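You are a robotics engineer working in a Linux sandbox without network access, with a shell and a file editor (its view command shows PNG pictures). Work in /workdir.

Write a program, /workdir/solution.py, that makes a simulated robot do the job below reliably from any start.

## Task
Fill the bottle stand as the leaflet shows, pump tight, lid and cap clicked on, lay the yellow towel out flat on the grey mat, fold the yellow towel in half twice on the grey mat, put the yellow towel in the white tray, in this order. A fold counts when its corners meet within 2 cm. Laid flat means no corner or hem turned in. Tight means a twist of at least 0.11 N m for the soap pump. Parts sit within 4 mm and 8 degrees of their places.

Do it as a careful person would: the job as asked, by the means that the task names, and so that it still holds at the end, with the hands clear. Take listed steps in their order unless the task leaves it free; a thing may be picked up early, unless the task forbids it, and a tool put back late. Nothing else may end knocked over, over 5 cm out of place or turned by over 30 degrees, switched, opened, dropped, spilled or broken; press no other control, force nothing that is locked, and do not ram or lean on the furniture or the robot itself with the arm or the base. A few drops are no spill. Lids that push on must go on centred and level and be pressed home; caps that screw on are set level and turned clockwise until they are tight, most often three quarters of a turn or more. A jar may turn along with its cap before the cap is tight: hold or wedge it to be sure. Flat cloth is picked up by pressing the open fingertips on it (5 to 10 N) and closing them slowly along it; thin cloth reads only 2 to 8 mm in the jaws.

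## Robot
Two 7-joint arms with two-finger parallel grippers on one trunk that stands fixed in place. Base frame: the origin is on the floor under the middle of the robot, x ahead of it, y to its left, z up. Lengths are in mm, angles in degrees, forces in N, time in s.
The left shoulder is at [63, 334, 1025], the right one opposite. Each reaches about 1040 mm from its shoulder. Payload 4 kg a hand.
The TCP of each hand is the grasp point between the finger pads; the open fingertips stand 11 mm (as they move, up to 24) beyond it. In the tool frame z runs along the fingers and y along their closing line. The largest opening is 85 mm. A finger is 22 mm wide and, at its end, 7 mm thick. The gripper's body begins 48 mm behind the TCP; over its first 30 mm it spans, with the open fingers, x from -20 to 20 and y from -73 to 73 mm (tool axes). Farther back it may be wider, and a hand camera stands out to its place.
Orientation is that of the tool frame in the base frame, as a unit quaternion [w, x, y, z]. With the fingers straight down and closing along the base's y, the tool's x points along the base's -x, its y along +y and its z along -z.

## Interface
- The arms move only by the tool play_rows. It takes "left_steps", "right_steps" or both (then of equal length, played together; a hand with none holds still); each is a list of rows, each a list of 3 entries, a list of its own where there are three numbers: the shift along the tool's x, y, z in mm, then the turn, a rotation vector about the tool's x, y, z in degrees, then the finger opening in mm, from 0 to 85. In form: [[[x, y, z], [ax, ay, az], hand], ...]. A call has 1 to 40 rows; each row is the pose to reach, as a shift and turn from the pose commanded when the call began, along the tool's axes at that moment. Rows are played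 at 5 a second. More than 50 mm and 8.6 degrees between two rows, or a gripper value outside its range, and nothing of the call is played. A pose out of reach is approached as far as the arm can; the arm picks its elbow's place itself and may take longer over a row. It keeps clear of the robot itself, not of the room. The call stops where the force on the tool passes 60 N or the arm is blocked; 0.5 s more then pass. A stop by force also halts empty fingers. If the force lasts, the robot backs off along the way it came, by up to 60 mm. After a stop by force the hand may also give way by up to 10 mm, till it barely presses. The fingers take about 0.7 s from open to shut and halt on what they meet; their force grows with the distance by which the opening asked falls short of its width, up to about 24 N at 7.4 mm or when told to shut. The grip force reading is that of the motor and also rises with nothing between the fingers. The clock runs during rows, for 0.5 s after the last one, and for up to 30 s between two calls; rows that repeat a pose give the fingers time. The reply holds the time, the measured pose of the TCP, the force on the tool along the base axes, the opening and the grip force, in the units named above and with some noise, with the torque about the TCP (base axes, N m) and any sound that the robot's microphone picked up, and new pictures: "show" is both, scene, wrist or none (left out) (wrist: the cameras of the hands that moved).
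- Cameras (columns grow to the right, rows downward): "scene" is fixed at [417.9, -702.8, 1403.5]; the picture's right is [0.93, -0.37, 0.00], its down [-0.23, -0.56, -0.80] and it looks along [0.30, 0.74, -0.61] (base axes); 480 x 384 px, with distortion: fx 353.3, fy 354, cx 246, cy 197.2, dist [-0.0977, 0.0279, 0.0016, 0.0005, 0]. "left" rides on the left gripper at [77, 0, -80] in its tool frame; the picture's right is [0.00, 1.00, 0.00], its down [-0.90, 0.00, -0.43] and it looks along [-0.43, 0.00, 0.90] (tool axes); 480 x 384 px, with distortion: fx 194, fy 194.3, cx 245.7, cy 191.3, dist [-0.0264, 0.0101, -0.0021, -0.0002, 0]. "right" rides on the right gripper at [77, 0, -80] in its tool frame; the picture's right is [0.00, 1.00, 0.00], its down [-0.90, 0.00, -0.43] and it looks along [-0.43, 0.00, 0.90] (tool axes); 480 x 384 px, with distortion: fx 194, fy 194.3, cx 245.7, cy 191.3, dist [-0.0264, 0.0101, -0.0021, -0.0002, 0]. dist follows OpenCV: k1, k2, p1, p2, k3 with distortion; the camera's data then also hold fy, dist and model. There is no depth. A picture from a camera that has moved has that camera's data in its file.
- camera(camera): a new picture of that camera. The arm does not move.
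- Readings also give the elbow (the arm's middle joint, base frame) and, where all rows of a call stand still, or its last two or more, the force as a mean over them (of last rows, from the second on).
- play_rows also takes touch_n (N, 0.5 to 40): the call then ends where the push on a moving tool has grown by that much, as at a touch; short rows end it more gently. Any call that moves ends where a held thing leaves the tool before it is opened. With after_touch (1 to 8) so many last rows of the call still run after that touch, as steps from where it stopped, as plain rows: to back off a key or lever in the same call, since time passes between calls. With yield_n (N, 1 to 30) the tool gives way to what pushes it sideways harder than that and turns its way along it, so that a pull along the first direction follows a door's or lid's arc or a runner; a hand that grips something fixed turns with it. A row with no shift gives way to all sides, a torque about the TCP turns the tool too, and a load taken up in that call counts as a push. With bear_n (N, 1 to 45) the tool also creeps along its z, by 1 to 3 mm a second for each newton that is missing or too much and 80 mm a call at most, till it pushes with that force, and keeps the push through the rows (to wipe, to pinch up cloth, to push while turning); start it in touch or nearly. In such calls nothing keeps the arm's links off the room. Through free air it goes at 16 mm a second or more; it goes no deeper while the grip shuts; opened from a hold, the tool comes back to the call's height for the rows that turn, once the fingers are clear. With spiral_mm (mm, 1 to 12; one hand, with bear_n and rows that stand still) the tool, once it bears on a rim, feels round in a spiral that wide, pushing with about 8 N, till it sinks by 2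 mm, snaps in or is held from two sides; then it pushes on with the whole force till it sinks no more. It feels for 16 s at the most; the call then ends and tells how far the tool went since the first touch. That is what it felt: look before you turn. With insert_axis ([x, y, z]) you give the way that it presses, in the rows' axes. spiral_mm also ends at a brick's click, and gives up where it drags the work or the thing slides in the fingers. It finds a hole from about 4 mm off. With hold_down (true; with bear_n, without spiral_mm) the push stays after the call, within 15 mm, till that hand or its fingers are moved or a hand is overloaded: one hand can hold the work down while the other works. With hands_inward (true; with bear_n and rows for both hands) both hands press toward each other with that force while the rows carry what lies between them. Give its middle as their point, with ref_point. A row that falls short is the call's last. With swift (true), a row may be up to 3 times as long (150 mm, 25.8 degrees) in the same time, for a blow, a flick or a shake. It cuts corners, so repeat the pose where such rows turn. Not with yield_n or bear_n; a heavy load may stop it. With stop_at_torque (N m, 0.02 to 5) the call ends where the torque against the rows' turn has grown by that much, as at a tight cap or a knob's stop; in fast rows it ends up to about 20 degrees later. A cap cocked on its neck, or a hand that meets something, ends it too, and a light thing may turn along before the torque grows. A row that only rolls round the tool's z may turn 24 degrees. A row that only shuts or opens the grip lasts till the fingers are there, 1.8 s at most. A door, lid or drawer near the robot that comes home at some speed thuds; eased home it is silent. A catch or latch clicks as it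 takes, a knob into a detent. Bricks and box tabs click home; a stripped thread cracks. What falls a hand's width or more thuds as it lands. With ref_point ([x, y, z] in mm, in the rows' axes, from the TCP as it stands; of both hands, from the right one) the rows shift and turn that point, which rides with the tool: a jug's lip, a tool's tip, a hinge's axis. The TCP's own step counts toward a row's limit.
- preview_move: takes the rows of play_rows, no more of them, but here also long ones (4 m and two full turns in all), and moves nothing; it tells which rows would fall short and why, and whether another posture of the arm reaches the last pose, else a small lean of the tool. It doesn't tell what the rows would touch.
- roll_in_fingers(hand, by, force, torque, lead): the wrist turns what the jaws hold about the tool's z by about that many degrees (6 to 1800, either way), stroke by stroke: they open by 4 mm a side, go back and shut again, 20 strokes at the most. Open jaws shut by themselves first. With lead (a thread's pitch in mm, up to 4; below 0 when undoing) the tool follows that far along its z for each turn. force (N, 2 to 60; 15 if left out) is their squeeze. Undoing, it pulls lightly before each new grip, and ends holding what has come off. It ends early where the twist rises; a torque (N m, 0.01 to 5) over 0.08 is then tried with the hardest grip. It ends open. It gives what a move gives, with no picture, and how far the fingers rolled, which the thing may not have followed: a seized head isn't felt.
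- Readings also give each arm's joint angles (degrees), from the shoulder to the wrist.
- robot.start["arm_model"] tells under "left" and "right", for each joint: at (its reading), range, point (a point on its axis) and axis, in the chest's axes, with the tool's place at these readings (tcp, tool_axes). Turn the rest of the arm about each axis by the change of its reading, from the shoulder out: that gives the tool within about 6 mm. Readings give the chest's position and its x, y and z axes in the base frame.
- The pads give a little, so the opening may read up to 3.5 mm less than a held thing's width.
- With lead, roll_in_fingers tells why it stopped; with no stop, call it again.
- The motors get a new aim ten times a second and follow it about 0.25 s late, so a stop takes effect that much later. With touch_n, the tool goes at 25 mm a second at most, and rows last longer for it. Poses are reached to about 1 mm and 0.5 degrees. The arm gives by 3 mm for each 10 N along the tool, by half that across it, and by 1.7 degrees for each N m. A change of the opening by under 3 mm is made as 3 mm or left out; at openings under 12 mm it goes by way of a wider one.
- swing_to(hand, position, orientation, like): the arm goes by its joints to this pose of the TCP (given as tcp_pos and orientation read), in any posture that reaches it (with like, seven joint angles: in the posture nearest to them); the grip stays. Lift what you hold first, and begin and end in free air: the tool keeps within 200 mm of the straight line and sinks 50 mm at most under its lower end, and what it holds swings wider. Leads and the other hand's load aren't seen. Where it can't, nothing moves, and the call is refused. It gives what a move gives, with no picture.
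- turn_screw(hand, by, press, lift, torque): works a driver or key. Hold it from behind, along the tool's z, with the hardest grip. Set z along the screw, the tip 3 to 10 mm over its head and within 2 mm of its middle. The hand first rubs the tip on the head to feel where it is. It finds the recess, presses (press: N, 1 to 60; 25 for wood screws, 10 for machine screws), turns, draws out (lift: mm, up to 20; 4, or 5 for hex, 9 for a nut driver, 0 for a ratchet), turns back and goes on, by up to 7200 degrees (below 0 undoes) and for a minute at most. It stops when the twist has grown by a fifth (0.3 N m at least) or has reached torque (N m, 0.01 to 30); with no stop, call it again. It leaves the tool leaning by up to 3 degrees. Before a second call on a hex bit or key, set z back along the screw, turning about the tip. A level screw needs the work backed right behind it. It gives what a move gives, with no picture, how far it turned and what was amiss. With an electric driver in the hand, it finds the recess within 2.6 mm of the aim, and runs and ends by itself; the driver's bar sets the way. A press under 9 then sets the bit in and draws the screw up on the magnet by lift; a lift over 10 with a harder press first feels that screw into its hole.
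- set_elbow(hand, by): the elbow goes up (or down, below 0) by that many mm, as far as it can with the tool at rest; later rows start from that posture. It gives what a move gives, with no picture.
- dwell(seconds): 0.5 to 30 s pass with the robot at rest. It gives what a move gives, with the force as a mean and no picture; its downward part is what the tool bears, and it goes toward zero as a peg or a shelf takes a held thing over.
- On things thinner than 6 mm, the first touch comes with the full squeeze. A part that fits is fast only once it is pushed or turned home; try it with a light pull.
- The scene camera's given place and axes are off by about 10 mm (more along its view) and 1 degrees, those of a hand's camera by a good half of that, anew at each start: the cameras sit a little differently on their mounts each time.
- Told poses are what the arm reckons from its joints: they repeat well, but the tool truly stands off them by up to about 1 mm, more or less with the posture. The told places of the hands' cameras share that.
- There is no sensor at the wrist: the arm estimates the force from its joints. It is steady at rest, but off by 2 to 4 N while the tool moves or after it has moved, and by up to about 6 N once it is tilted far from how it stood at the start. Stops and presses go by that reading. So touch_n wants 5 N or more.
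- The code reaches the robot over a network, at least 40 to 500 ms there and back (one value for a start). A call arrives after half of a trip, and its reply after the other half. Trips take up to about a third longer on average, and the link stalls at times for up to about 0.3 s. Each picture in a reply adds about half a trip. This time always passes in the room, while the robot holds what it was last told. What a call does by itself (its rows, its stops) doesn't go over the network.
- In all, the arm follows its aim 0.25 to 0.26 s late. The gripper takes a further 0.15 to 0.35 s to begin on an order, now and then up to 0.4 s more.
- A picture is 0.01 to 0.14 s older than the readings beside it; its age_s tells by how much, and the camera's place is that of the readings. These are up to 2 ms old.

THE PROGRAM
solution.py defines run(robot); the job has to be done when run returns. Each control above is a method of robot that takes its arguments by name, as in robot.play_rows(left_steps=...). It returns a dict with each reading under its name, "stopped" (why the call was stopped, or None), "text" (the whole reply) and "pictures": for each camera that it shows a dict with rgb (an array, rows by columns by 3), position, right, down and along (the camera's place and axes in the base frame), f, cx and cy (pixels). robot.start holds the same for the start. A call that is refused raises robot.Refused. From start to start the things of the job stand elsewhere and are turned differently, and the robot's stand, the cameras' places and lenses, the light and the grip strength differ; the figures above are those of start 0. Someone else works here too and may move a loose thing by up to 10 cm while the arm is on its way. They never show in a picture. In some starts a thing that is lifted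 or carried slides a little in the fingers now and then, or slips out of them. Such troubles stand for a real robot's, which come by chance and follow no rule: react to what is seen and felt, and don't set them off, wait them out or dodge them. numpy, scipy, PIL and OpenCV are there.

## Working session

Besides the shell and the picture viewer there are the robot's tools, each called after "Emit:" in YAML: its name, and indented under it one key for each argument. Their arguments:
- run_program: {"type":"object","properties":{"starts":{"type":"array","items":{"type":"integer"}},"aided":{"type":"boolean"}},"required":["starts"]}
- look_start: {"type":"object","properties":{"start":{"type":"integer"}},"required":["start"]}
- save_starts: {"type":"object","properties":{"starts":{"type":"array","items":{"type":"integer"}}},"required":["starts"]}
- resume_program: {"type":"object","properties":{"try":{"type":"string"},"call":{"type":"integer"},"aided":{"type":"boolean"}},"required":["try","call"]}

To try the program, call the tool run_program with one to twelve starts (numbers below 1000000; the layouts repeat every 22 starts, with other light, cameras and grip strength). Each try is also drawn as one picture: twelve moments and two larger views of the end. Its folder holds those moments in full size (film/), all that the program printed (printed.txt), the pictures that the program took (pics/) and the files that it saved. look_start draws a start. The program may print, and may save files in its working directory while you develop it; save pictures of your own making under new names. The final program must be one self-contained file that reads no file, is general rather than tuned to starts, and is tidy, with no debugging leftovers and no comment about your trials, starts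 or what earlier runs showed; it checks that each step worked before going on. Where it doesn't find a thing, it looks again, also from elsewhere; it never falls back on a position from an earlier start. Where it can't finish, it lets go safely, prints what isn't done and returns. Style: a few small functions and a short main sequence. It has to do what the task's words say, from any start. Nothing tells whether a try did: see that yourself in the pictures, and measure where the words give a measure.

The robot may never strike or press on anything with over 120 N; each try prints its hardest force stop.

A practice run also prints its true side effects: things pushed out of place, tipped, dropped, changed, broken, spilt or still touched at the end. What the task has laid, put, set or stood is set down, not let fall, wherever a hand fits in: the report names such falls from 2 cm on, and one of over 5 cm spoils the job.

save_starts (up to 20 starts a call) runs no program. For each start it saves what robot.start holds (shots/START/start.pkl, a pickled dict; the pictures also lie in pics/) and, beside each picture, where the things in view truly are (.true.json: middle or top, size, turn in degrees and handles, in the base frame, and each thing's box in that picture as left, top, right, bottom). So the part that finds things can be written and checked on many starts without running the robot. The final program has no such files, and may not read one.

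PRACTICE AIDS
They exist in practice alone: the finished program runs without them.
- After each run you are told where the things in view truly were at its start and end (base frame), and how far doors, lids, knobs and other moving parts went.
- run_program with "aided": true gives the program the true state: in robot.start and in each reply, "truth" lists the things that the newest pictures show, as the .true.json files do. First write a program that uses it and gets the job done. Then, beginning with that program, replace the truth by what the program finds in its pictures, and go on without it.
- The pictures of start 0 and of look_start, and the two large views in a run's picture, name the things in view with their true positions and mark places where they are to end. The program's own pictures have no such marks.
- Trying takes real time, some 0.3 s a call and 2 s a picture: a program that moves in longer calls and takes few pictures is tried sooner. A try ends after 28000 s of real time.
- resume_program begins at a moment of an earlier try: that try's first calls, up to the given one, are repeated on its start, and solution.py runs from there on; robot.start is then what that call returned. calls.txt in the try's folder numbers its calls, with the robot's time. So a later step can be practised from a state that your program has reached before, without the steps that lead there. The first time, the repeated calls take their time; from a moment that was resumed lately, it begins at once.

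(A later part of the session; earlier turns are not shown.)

```bash
cd /workdir; cat dev/m_view.py dev/m_things.py
```

```text
# ---------------------------------------------------------------- pictures

def colour(hues=(0, 360), chromas=(0, 9), greens=(0, 999)):
    """A test for pixels, by hue and chroma of red and blue against green, and by the green itself."""
    def test(rgb):
        red, green, blue = np.moveaxis(rgb + 4.0, -1, 0)
        x, y = np.log(red / green), np.log(blue / green)
        chroma = np.hypot(x, y)
        return (((np.degrees(np.arctan2(y, x)) - hues[0]) % 360 <= hues[1] - hues[0])
                & (chroma >= chromas[0]) & (chroma < chromas[1]) & (green > greens[0]) & (green < greens[1]))
    return test


TEAL = colour((155, 205), (0.19, 0.6), (40, 999))
GREY = colour(chromas=(0, 0.2), greens=(0, 150))
PINK = colour((-15, 40), (0.2, 9), (45, 999))
GREEN = colour((205, 265), (0.2, 9), (45, 999))
BLUE = colour((115, 160), (0.22, 9), (30, 999))
WOOD = colour((285, 320), (0.3, 9), (45, 999))
WHITE = colour(chromas=(0, 0.17), greens=(115, 999))
PAPER = colour(chromas=(0, 0.2), greens=(88, 999))
STEEL = colour(chromas=(0, 0.2), greens=(60, 999))
DARK = colour(greens=(0, 64))
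MAT_GREY = np.array([88.0, 90.0, 95.0])


class View:
    """A picture, with the place and lens of its camera and the fingers that stand in it."""

    def __init__(self, picture, hand=None):
        self.rgb = (picture["rgb"] * (hand.gain if hand else 1.0)).astype(np.float32)
        self.told = np.array(picture["position"], float), np.array([picture[k] for k in ("right", "down", "along")], float).T
        self.focus = np.array([picture["f"], picture["fy"]])
        self.centre = np.array([picture["cx"], picture["cy"]])
        self.dist = np.array(picture["dist"], float)
        self.fingers = hand and Body(finger_solids(int(np.clip(hand.read("width"), 0, 85))), *hand.pose())
        self.mounted(hand.mount if hand else np.zeros(6))

    def mounted(self, mount):
        """Corrects the camera's place by a shift and a turn in its own axes."""
        position, axes = self.told
        self.position, self.axes = position + axes @ mount[:3], axes @ turn(mount[3:])
        return self

    def project(self, points):
        local = (points - self.position) @ self.axes
        x, y = np.moveaxis(np.clip(local[..., :2] / np.maximum(local[..., 2:], 1.0), -1.6, 1.6), -1, 0)
        k1, k2, p1, p2, k3 = self.dist
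        r2 = x * x + y * y
        radial = 1 + r2 * (k1 + r2 * (k2 + r2 * k3))
        return self.centre + self.focus * np.stack([x * radial + 2 * p1 * x * y + p2 * (r2 + 2 * x * x),
                                                    y * radial + 2 * p2 * x * y + p1 * (r2 + 2 * y * y)], -1)

    def inside(self, pixels):
        return ((pixels > 1) & (pixels < np.array(self.rgb.shape[1::-1]) - 2)).all(-1)

    def shows(self, points, others=()):
        """Which points lie in the picture, hidden neither by the fingers nor by other bodies."""
        shown = self.inside(self.project(points))
        for body in filter(None, [self.fingers, *others]):
            shown &= ~body.hides(self.position, points)
        return shown

    def read(self, pixels):
        return np.stack([ndimage.map_coordinates(self.rgb[..., c], [pixels[..., 1], pixels[..., 0]], order=1, mode="nearest")
                         for c in range(3)], -1)

    def colours(self, points):
        return self.read(self.project(points))

    @lru_cache(64)
    def mask(self, test):
        """The picture as 1 where it has a colour, 0 where it has not, and NaN on the fingers and at its border."""
        mask = test(self.rgb).astype(np.float32)
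        for solid in self.fingers.solids if self.fingers else []:
            hull = cv2.convexHull(self.project(self.fingers.place(solid.points)).astype(np.int32))
            cv2.fillConvexPoly(mask, hull, float("nan"))
        return mask

    def votes(self, grid, test):
        """The mask on a map of points."""
        coarse = self.project(grid[::4, ::4]).astype(np.float32)
        rows, columns = np.indices(grid.shape[:2], np.float32) / 4
        pixels = cv2.remap(coarse, columns, rows, cv2.INTER_LINEAR, borderMode=cv2.BORDER_REPLICATE)
        return cv2.remap(self.mask(test), pixels, None, cv2.INTER_NEAREST, borderValue=float("nan"))


def agreed(views, grid, test):
    """The share of the views that see a colour at each point of a map."""
    votes = np.array([view.votes(grid, test) for view in views])
    return (votes > 0).sum(0, np.float32) / np.maximum(np.isfinite(votes).sum(0, np.float32), min(2, len(views)))


def outline(body, solid, view, others):
    """Points of a solid, in its own axes, that the view should see on the body's outline, and their tangents."""
    pixels = view.project(body.place(solid.points))
    ring = cv2.convexHull(pixels.astype(np.float32), returnPoints=False)[:, 0]
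    ring = np.r_[ring, ring[0]]
    run = np.r_[0, np.cumsum(norm(np.diff(pixels[ring], axis=0)))]
    ticks = np.linspace(0, run[-1], int(np.clip(run[-1] / 2.5, 8, 120)), endpoint=False) + 1
    points, ahead = (np.stack([np.interp(ticks + shift, run, c) for c in solid.points[ring].T], -1) for shift in (0, 0.3))
    eye = body.local(view.position)
    keep = view.shows(body.place(points), others)
    for other in body.solids:
        if other is not solid:
            keep &= ~other.meets(eye, 2 * points - eye if other.colour is solid.colour else points, 0.7)
    return points[keep], unit(ahead - points)[keep]


def find_edges(view, points, tangents, reach, test):
    """Near each point of an outline, the pixel where the inner colour ends, the outward direction, and whether it does."""
    pixels = view.project(points)
    along = unit(view.project(points + 0.1 * tangents) - pixels)
    outward = np.stack([along[:, 1], -along[:, 0]], -1)
    offsets = np.arange(-reach - 2.5, reach + 2.75, 0.5)
    profile = sum(view.read(pixels[:, None] + offsets[:, None] * outward[:, None] + shift * along[:, None])
                  for shift in (-1, 0, 1)) / 3
    like = test(profile)
    steps = norm(profile[:, 6:-2] - profile[:, 2:-6])
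    ends = like[:, 1:-7] & ~like[:, 8:]
    peaks = ends[:, 1:-1] & (steps[:, 1:-1] >= np.maximum(steps[:, :-2], steps[:, 2:]))
    best = (peaks * steps[:, 1:-1] / (1 + (offsets[5:-5] / reach) ** 2)).argmax(1)
    before, peak, after = (steps[np.arange(len(best)), best + k] for k in range(3))
    offset = offsets[best + 5] + 0.25 * (after - before) / np.maximum(2 * peak - before - after, 1e-6)
    return pixels + offset[:, None] * outward, outward, peaks.any(1)


def fit(body, views, spread, others=(), reaches=(6, 3, 2)):
    """Moves a body till its outline lies on edges; tells how much of it does, and the error of the camera's mount.

    The spread tells how far it may be off: shift and turn in the base frame, then, if wanted, those of the mount.
    """
    spread, values = np.array(spread, float), np.zeros(len(spread))
    p, R = body.p, body.R

    def pose(values):
        body.p, body.R = p + values[:3], turn(values[3:6]) @ R
        for view in views if len(values) > 6 else []:
            view.mounted(values[6:])

    def gaps(values):
        pose(values)
        return np.concatenate([[]] + [((view.project(body.place(points[good])) - pixels[good]) * outward[good]).sum(1)
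                                      for view, points, pixels, outward, good in edges])

    for reach in reaches:
        edges = []
        for view, solid in product(views, body.solids):
            points, tangents = outline(body, solid, view, others)
            if len(points):
                edges.append((view, points, *find_edges(view, body.place(points), tangents @ body.R.T, reach, solid.colour)))
        values = least_squares(lambda v: np.r_[gaps(v), v / spread], values, loss="cauchy", f_scale=max(0.5, reach / 4),
                               x_scale=spread, max_nfev=8).x
    return (abs(gaps(values)) < 1).sum() / max(20, sum(len(points) for _, points, *_ in edges)), values[6:]


def photograph(hand):
    return View(hand.rig.robot.camera(camera=hand.name)["pictures"][hand.name], hand)


def sight(hand, target, eye, floor):
    """A pose above the floor that has the camera at the eye, or as near to it as the arm allows, and the target in view."""
    bearing, best = hand.bearing(eye), (75, None)
    for pull in range(0, 300, 30):
        place = eye + pull * toward(bearing) * np.sign(450 - norm((eye - hand.shoulder)[:2]))
        for azimuth, tilt in product(bearing + np.arange(-135, 136, 15), range(-10, 55, 6)):
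            R = aim(azimuth, tilt)
            p = place - R @ hand.camera
            p[2] += max(0, floor - hand_points(p, R, 85)[:, 2].min())
            right, down, ahead = unit(target - p - R @ hand.camera) @ R @ hand.camera_axes
            cost = (pull / 5 + np.degrees(np.hypot(0.6 * np.arctan2(right, ahead), np.arctan2(down, ahead) + 0.35))
                    + 0.1 * abs(wrap(azimuth - heading(target - eye))) + 0.1 * (p[2] + R[2] @ hand.camera - eye[2]))
            if cost < best[0] and down < 0.1 and hand.ease(p, R, 38) > 0.25:
                best = cost, (p, R)
        if best[0] < pull / 5 + 6:
            break
    if best[1] is None:
        raise Trouble("no pose to look from")
    return best[1]


def look(hand, target, azimuth, aside, above, floor):
    """A view of the target that looks toward the azimuth from that far aside and above."""
    p, R = sight(hand, target, target - aside * toward(azimuth) + above * UP, floor)
    with suppress(OutOfReach):
        hand.rig.fly(hand, p, R, 85, floor + 20)
    return photograph(hand)


# ---------------------------------------------------------------- finding things

TABLE_GUESS, MAT_SIZE, MAT_THICKNESS = 740.0, 380.0, 4.0
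HEADROOM = 155.0


class Thing(Body):
    """A body with a name. Grips are heights on its axis, each with the depth in the fingers and the width there."""

    def __init__(self, name, solids, grips=(), label=None, sides=None):
        super().__init__([Solid(*solid) for solid in solids])
        self.name, self.grips, self.label, self.sides = name, grips, label, sides

    def upright(self):
        return self.R[2, 2] > 0.99

    def rests(self, floor, tilt=0):
        """The ways in which it may rest on a floor at that tilt, as axes and height."""
        turns = range(0, 360, 10 if tilt > 45 else 30) if tilt else range(0, 360 // self.sides, 6) if self.sides else [0]
        rolls = [-105, 105] if tilt and self.sides == 1 else [0]
        ways = [turn(azimuth * UP) @ turn([0, tilt, 0]) @ turn(roll * UP) for azimuth, roll in product(turns, rolls)]
        return [(R, floor - self.moved(np.zeros(3), R).points()[:, 2].min()) for R in ways]


def correlate(image, kernel):
    """Slides a centred kernel, of which only a part may be filled, over a map."""
    middle = len(kernel) // 2
    rows, columns = (slice(min(middle, used.min()), max(middle, used.max()) + 1) for used in np.nonzero(kernel))
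    return cv2.filter2D(image.astype(np.float32), -1, kernel[rows, columns].astype(np.float32),
                        anchor=(middle - columns.start, middle - rows.start), borderType=cv2.BORDER_CONSTANT)


def spot(thing, views, grid, rests, others, count=4):
    """The likeliest poses of a thing, judged by its colours on a map at the heights of its solids."""
    pitch = norm(grid[1, 0] - grid[0, 0])
    reach = pitch * np.ceil((norm(thing.moved(np.zeros(3), rests[0][0]).points()[:, :2]).max() + 4 * pitch) / pitch)
    window = frame(np.zeros(3), heading(grid[1, 0] - grid[0, 0])).grid(reach, pitch)
    maps, scores = {}, []
    for R, z in rests:
        body, score = thing.moved(z * UP, R), 0.0
        for solid in thing.solids:
            height = round(body.place(solid.points.mean(0))[2] / 3) * 3
            if (height, solid.colour) not in maps:
                maps[height, solid.colour] = agreed(views, grid * (1, 1, 0) + height * UP, solid.colour)
            local = body.local(window + height * UP)
            gap = solid.gap(local)
            inside = gap < max(0.0, gap.min() + pitch / 2)
            around = (gap < 4 * pitch) & (np.min([other.gap(local) for other in thing.solids], 0) > 2 * pitch)
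            kernel = inside / inside.sum() - 0.7 * around / max(1, around.sum())
            score = score + correlate(maps[height, solid.colour], kernel) / len(thing.solids)
        scores.append(score)
    best, which, poses = np.max(scores, 0), np.argmax(scores, 0), []
    while len(poses) < count and best.max() > 0.15:
        cell = np.unravel_index(best.argmax(), best.shape)
        R, z = rests[which[cell]]
        middle = thing.moved(at_height(grid[cell], z), R).place(thing.solids[0].points.mean(0))
        if all(other.gap(middle) > 0 for other in others):
            poses.append((at_height(grid[cell], z), R))
        best[norm(grid - grid[cell]) < 20] = 0
    return poses


def find(thing, views, grid, rests, others, spread, reaches=(8, 3, 2)):
    """Puts a thing's model where the views show it best; tells how much of its outline they show."""
    best = 0.0, None, thing.R
    for thing.p, thing.R in spot(thing, views, grid, rests, others):
        seen = fit(thing, views, spread, others, reaches)[0]
        if seen > best[0]:
            best = seen, thing.p, thing.R
        if best[0] > 0.6:
            break
    _, thing.p, thing.R = best
    return best[0]


def face_away(body, period):
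    """Of the turns of a model that look alike, takes the one whose x points away from the robot."""
    body.R = turn((heading(body.p) + wrap(heading(body.R[:, 0]) - heading(body.p), period)) * UP)


def find_mat(rig):
    """The grey mat, roughly."""
    half = MAT_SIZE / 2
    mat = Thing("grey mat", [(block((-half, half), (-half, half), (-MAT_THICKNESS, 0)), GREY)], sides=4)
    views = [View(picture, getattr(rig, name, None)) for name, picture in rig.robot.start["pictures"].items()]
    for hand, side in product(rig.hands, (0, 50, -50)):
        grid = frame((600, 0, 0), 0).grid(1000, 8.0)
        if find(mat, views, grid, mat.rests(TABLE_GUESS), [], [20, 20, 0.01, 0.01, 0.01, 5], (14, 8)) > 0.1:
            face_away(mat, 90)
            return mat
        views.append(look(hand, at_height(hand.shoulder + 620 * toward(side), TABLE_GUESS), side, 150, 420, TABLE_GUESS + 250))
    raise Trouble("the grey mat is not to be seen")


def calibrate(hand, mat):
    """Finds how a hand's camera sits and tints, and where the mat lies, from the mat's edges and a touch on it."""
    rig, floor, bearing = hand.rig, mat.p[2] + HEADROOM, hand.bearing(mat.p)
    corner = min((mat.at(a, b) for a, b in product((-140, 140), repeat=2)), key=lambda p: norm(p - hand.shoulder))
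    views = [look(hand, target, bearing + azimuth, aside, above, floor) for target, azimuth, aside, above in (
        (mat.p, 0, 110, 380), (mat.p, 45, 140, 340), (mat.p, -45, 140, 340), (corner, -100, 20, 270), (corner, 100, 20, 270))]
    tint = MAT_GREY / np.median([view.colours(mat.grid(120, 30)) for view in views], (0, 1, 2))
    hand.gain = hand.gain * tint
    for view in views:
        view.rgb *= tint
    mount = [6, 6, 6, 0.6, 0.6, 0.6]
    seen, hand.mount = fit(mat, views, [20, 20, 10, 0.01, 0.01, 3, *mount], reaches=(20, 8, 3, 2))
    if seen < 0.45:
        raise Trouble("the mat's edges are not to be seen")
    spot_on_mat = (corner + mat.p) / 2 + tip_length(0) * UP
    rig.fly(hand, spot_on_mat + 16 * UP, aim(hand.bearing(corner)), 0, floor)
    rig.feel(hand, spot_on_mat - 16 * UP)
    log('TOUCH', hand.pose()[0][2] - tip_length(0), hand.read('ft_force'), mat.p)
    mat.p = at_height(mat.p, hand.pose()[0][2] - tip_length(0))
    rig.go(hand, spot_on_mat + 40 * UP)
    hand.mount = fit(mat, views, [5, 5, 0.01, 0.01, 0.01, 1, *mount], reaches=(8, 3, 2))[1]
    return views
```

```bash
cd /workdir; cat dev/devlog.py dev/xt.py dev/x21.py dev/lay_try.py; cat tools/lt.py
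```

```text
# ---- development aids
import os, time, pickle, json, re, traceback
START = int(re.search(r'start(\d+)', os.getcwd()).group(1)) if re.search(r'start(\d+)', os.getcwd()) else -1
_LOG = open('log.txt', 'a') if START >= 0 else None
np.set_printoptions(precision=1, suppress=True, linewidth=200)
def log(*a):
    print(*[round(float(x), 2) if isinstance(x, (float, np.floating)) else x for x in a], file=_LOG, flush=True)
class Spy:
    def __init__(s, robot):
        s._r = robot; s.start = robot.start; s.Refused = robot.Refused; s.n = 0; s.t0 = time.time(); s.last = robot.start; s.truth = robot.start.get('truth'); s.T = {}; s.rig = None
        s.note(s.truth)
    def note(s, truth):
        for t in truth or []: s.T.setdefault(t['name'], {}).update(t)
    def __getattr__(s, name):
        def call(**kw):
            try:
                r = getattr(s._r, name)(**kw)
            except s.Refused as e:
                log('REFUSED', name, e); raise
            s.n += 1
            if 'time_s' in r: s.last = r
            if r.get('truth') is not None: s.truth = r['truth']; s.note(s.truth)
            hs = [h for h in ('left', 'right') if h + '_steps' in kw or kw.get('hand') == h]
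            o = {k: (v if not isinstance(v, list) else np.round(v, 2).tolist()) for k, v in kw.items() if not k.endswith('_steps')}
            msg = f"#{s.n} t={r.get('time_s')} rt={time.time()-s.t0:.0f} {name} {o}"
            if 'time_s' in r:
                for h in hs:
                    msg += f" | {h[0]} n={len(kw.get(h+'_steps',[]))} p={r[h+'_tcp_pos']} w={r[h+'_width']} gf={r[h+'_grip_force']} F={r[h+'_ft_force']} Tz={r[h+'_torque'][2]} q={np.round(r[h+'_joint angles']).astype(int).tolist()}"
            extra = [l for l in r['text'].split('\n') if not re.match(r'(left_|right_|chest|time_s|taken|left joints allow|right joints allow)', l)]
            log(msg, *(['>>', *extra] if extra else []))
            for cam, pic in r['pictures'].items():
                os.makedirs('v', exist_ok=True)
                h = getattr(s.rig, cam, None)
                pickle.dump({'cam': cam, 'pic': pic, 'state': {k: v for k, v in s.last.items() if k not in ('pictures', 'arm_model', 'truth')}, 'truth': r.get('truth'),
                             'mount': h and h.mount, 'gain': h and h.gain}, open(f'v/{s.n:03d}_{cam}.pkl', 'wb'))
            return r
        return call
    def thing(s, name, key='centre'):
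        return next((t for t in s.truth if t['name'] == name and key in t), None)
def report(robot, bench, tag, things=None):
    for t in things or bench.things:
        k = robot.T.get(t.name)
        if k is None or t.p is None: log('TRUTH', tag, t.name, 'missing', t.p, k); continue
        q = t.local(t.points()); c = t.place((q.min(0) + q.max(0)) / 2)
        log('TRUTH', tag, t.name, 'err', c - k['centre'], 'yaw', wrap(heading(t.R[:, 0]) - k['yaw'] - 90), 'true', k['centre'], k['yaw'], k['tilt'])
def run(robot):
    robot = Spy(robot); rig = robot.rig = Rig(robot)
    try: job(robot, rig)
    except TimeoutError: log('TIME')
    except Exception: log(traceback.format_exc())

def begin(robot, rig):
    for h in rig.hands: rig.swing(h, *h.rest)
    mat, views = find_mat(rig), []
    for hand in reversed(rig.hands):
        if norm(hand.shoulder - mat.p) < 900:
            views += calibrate(hand, mat); rig.fly(hand, *hand.rest, 85, mat.p[2] + 190)
            log('MAT', mat.p, heading(mat.R[:, 0]), hand.mount.round(2).tolist(), hand.gain.round(2).tolist())
    return mat, Bench(rig, mat, views)

def bottles(robot, rig, B, parts=None):
    B.survey()
    for part in parts or (B.jar, B.gargle, B.soap): B.bring(part)
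    try: B.tighten()
    except Trouble as e: log('TROUBLE', e); B.let_go()
    for part in () if parts else (B.lid, B.cap):
        B.click(part); B.inspect(part)

def tc(robot): return np.array(robot.T['yellow towel']['own_corners'])

def towel_trials(robot, rig, W, choose, until):
    P = {}
    def note(cloth):
        c = tc(robot); log('SEEN', robot.n, robot.T['yellow towel']['lies_open'], f'{cloth.area / 292 / 312:.2f}', c[:, :2].astype(int).tolist(),
                           [(round(float(k.score), 2), int(norm(c[:, :2] - k.p[:2]).min())) for k in cloth.corners[:5]])
    def phase(tag):
        if K.get('phase') == 'fold' and K.get('second'):
            robot.camera(camera=min(rig.hands, key=lambda h: h.p[2]).name); P[tag] = tc(robot); log('PHASE', tag, robot.n)
    def mark(far, near):
        c = tc(robot); q = c[norm(c - far).argmin()]; m = np.array(robot.T['yellow towel']['centre'])
        s = np.sign(W.mat.local(q) - W.mat.local(m))[:2]
        log('MARK', robot.n, int(far[2] - 744), (((far - q) @ W.mat.R)[:2] * s).round().astype(int).tolist(), (((near - q) @ W.mat.R)[:2] * s).round().astype(int).tolist(), s.astype(int).tolist())
    def check():
        if rig.reply['time_s'] > until: raise TimeoutError
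    W.phase = phase; W.mark = mark; W.note = lambda cloth: (note(cloth), K.get('phase') == 'flat' and check())
    rnd = np.random.RandomState(START); trial = move = 0
    spread = lambda c: int(norm(c[:, None, :2] - c[None, :, :2]).max())
    def local(origin, x, y):
        F = frame(at_height(origin, 744), heading(x)); s = np.sign(F.R[:, 1] @ y)
        return lambda p: (F.local(np.asarray(p)) * (1, s, 1)).round().astype(int)
    stack = lambda c, q: local(c[0], q[0] + q[1] - q[2] - q[3], q[0] - q[1])
    def dump(tag, L, order, states, **more):
        log(tag, json.dumps(dict(n=robot.n, t=rig.reply['time_s'], **more, **{k: L(c[order]).tolist() for k, c in states.items()})))
    liked, folded = (), None
    def corner_views(q, oblique):
        hand = rig.nearest(q[0]); W.stow(rig.other(hand)); n = []
        look(hand, q[0], hand.bearing(q[0]), 10, 170, W.top + 70 + 35 * (not oblique)); n.append(robot.n)
        if oblique:
            with suppress(Trouble): look(hand, q[0], heading(q[2] - q[0]), 165, 125, W.top + 42); n.append(robot.n)
        return n
    while True:
        trial += 1
        pick = choose(rnd, trial); K.update(pick); log('TRIAL', trial, rig.reply['time_s'], pick)
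        try:
            K['phase'] = 'flat'
            for again in range(3 if folded is not None else 0):
                with suppress(Trouble): liked = W.unfold(folded)
                cloth = W.see(8)
                if cloth.area > 0.33 * 292 * 312 or not len(liked) == 0: break
            folded = None
            K['phase'] = 'flat'; quad = W.flatten(liked); liked = (); c0 = tc(robot); K['phase'] = 'fold'; P.clear()
            K['second'] = 1; keep = K['retreat']; K['retreat'] = K.get('retreat1') or keep; K['widen'] = K.get('widen1'); want = W.fold_once(quad); K['retreat'] = keep; K['widen'] = 0
            half = W.see(8).bounds(want); c1 = tc(robot)
            L = local(want[:2].mean(0), want[0] + want[1] - want[2] - want[3], want[1] - want[0])
            l0 = L(c0); fix = sorted(np.argsort(l0[:, 0])[2:], key=lambda k: l0[k, 1]); mov = sorted(np.argsort(l0[:, 0])[:2], key=lambda k: l0[k, 1])
            pics = []
            for p in half[:2]:
                hand = rig.nearest(p); W.stow(rig.other(hand)); look(hand, p, hand.bearing(p), 15, 190, W.top + 105); pics.append(robot.n)
            dump('F1', L, fix + mov, dict(before=c0, **P, after=c1), pics=pics, quad=want.round(1).tolist(), v=pick['v1'], seen=L(half)[:, :2].tolist(), want=L(want)[:, :2].tolist(), ids=[int(k) for k in mov])
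            liked = half[:2]
            if norm(c1[mov] - c1[fix]).max() > 45 or K.get('again'): continue
            for again in range(3):
                P.clear()
                K['second'] = 1
                try: want = W.fold_twice(half); break
                except Trouble as e:
                    log('TROUBLE', e); half = W.see(8).bounds(half); c1 = tc(robot)
            else: continue
            K['second'] = 0; quarter = W.see(14, 280).bounds(want); c2 = tc(robot)
            L = local(want[0], want[0] + want[1] - want[2] - want[3], want[0] - want[1])
            k = int(L(c1[fix[1]])[0] > L(c1[fix[0]])[0]); order = [fix[k], mov[k], mov[1 - k], fix[1 - k]]
            dump('F2', L, order, dict(before=c1, **P, after=c2), v=pick['v2'], spread=spread(c2), seen=L(quarter)[:, :2].tolist(), want=L(want)[:, :2].tolist(),
                 quad=quarter.round().tolist(), order_=[int(k) for k in order], top=robot.T['yellow towel']['top_z'], pics=corner_views(quarter, 1))
            liked, folded, there = (), quarter, False
            K['second'] = 1
            for there in K['moves']:
                if spread(c2) > 60: break
                name, lift = next_lift(rnd, move); K.update(lift); move += 1; P.clear()
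                out = W.grip_on(quarter)[1]; goal = frame(quarter.mean(0) + 75 * out, heading(out) - 45 * K['diag3']) if there else W.tray
                L0 = stack(c2[order], quarter); before = L0(c2[order]); ok = True
                try:
                    if there == 2:
                        back = max((W.tray.R @ toward(a) for a in range(0, 360, 90)), key=lambda way: way @ W.mat.R[:, 1] * W.side)
                        x = W.mat.local(crossing(at_height(W.tray.p, W.top), back, W.mat.at(0, -70 * W.side), W.mat.R[:, 0]))[0]
                        place = W.mat.at(np.clip(x, -85, -20), -70 * W.side); name = 'slide'; log('STAGE', x, W.side, heading(back))
                        want = W.slide(quarter, place, wrap(heading(-back) - heading(out)))
                    else: want = W.put_away(quarter, goal)
                except Trouble as e: log('TROUBLE', e); want = quarter; ok = False
                folded = quarter = W.see(14, 280).bounds(want); s0, c2 = spread(c2), tc(robot)
                dump('F3', stack(c2[order], quarter), order, dict(after=c2, **{k: c for k, c in P.items() if k != 'pinched'}), v=name, ok=ok, spread=[s0, spread(c2)], before=before.tolist(),
                     pinched=L0(P['pinched'][order]).tolist() if 'pinched' in P else None, off=goal.local(np.array(robot.T['yellow towel']['centre']))[:2].round().tolist(), there=there,
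                     top=robot.T['yellow towel']['top_z'], size=norm(quarter - np.roll(quarter, 1, 0)).round().tolist(), quad=quarter.round().tolist(), order_=[int(k) for k in order],
                     pics=corner_views(quarter, 0) if there != 2 else [])
                if norm(quarter - np.roll(quarter, 1, 0)).max() > 200: break
            if K.get('once'): return
        except Trouble as e:
            log('TROUBLE', e)
            if 'flat' in str(e) or 'seen' in str(e) or 'corner' in str(e): break

V1 = dict(A=dict(end1=16, widen1=0, retreat1=None), D=dict(end1=14, widen1=85, ahead=0, retreat1=((0, 30), (0, 70))), F=dict(end1=14, widen1=70, ahead=23, retreat1=((6, 20), (12, 45), (12, 70))))
LIFTS = dict(L=dict(rise3=45), M=dict(rise3=70), H=dict(rise3=95))
TOWELS = (3, 10, 13, 18, 21, 5, 8, 16, 25, 32, 35, 54)
def choose(r, trial):
    k = TOWELS.index(START); b = ('DFADF'[k % 5], 'FD'[k % 2])[trial > 1]
    return {**V1[b], 'v1': b, 'v2': 'C', 'moves': (2, 0), 'once': 1, 'again': trial == 1}
def next_lift(r, move):
    k = TOWELS.index(START)
    name = 'LMH'[k % 3]
    return name, LIFTS[name]

def job(robot, rig):
    mat, B = begin(robot, rig)
    towel_trials(robot, rig, Laundry(rig, mat, [B.stand]), choose, 380)
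def layer_corners(view, corner, first, second):
    """The top layer's corner in a close view, and the corners of lower layers that peep out; the two ways run inward along its edges."""
    steps = np.arange(-36.0, 76.0, 0.7)
    grid = corner + steps[:, None, None] * first + steps[:, None] * second
    red, _, blue = np.moveaxis(np.log(view.colours(grid) + 4), -1, 0)
    warm = red - blue
    ground = np.percentile(warm[:20, 30:], 70)
    cloth = ndimage.gaussian_filter(warm, 1) > max(ground + 0.06, 0.09)
    shade = red + 0.055 * np.minimum(warm, 1.4) - 0.5 * ~cloth

    def edge(shade, start):
        """The first darkening on the way out, on lines from the start on: its place and slope."""
        smooth = ndimage.gaussian_filter(shade, (0.8, 2.5))
        drop = np.roll(smooth, -3, 0) - np.roll(smooth, 2, 0)
        lines = np.nonzero((steps > start + 4) & (steps < start + 26))[0]
        peaks = (drop > 0.1) & (drop >= ndimage.maximum_filter1d(drop, 5, 0)) & (steps[:, None] < 50)
        places = steps[len(steps) - 1 - peaks[::-1, lines].argmax(0)]
        slope = np.clip(stats.theilslopes(places, steps[lines])[0], -0.25, 0.25)
        return np.median(places - slope * (steps[lines] - start)), slope

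    u = 30
    for _ in range(3):
        v, side_slope = edge(shade.T, u)
        u, front_slope = edge(shade, v)
    du, dv = steps[:, None] - u, steps - v
    lower = []
    for out, along in ((front_slope * dv - du, dv), (side_slope * du - dv, du)):
        strip = ndimage.binary_opening(cloth & (out > 1.5), np.ones((4, 4))) & (along < 34)
        if strip.any():
            lower.append(grid[strip][(du + dv)[strip].argmin()])
    return corner + u * first + v * second, lower
from cp import *
from scipy import stats
exec(open('/workdir/dev/lay_try.py').read())
E=[]
for name,v,c,a,b,tag in cases(sys.argv[1].split(','),sys.argv[2].split(',')):
    top,low=layer_corners(v,at_height(c,744+int(sys.argv[3])),a,b)
    L=lambda q:np.linalg.lstsq(np.c_[a[:2],b[:2]],(q-c)[:2],rcond=None)[0]
    own=v.own[norm(v.own-c)<70]; T=np.array([L(q) for q in own]); k=norm(T-L(top)).argmin()
    f=lambda x:str(np.round(x).astype(int).tolist()).replace(' ','')
    pts=np.array([L(top)]+[L(q) for q in low])
    print(tag,name,'top err',f(L(top)-T[k]),'true others',f(np.delete(T,k,0)-T[k]),'found',f(pts[1:]-pts[0]),'spread',int(norm(T[:,None]-T).max()),int(norm(pts[:,None]-pts).max()))
```

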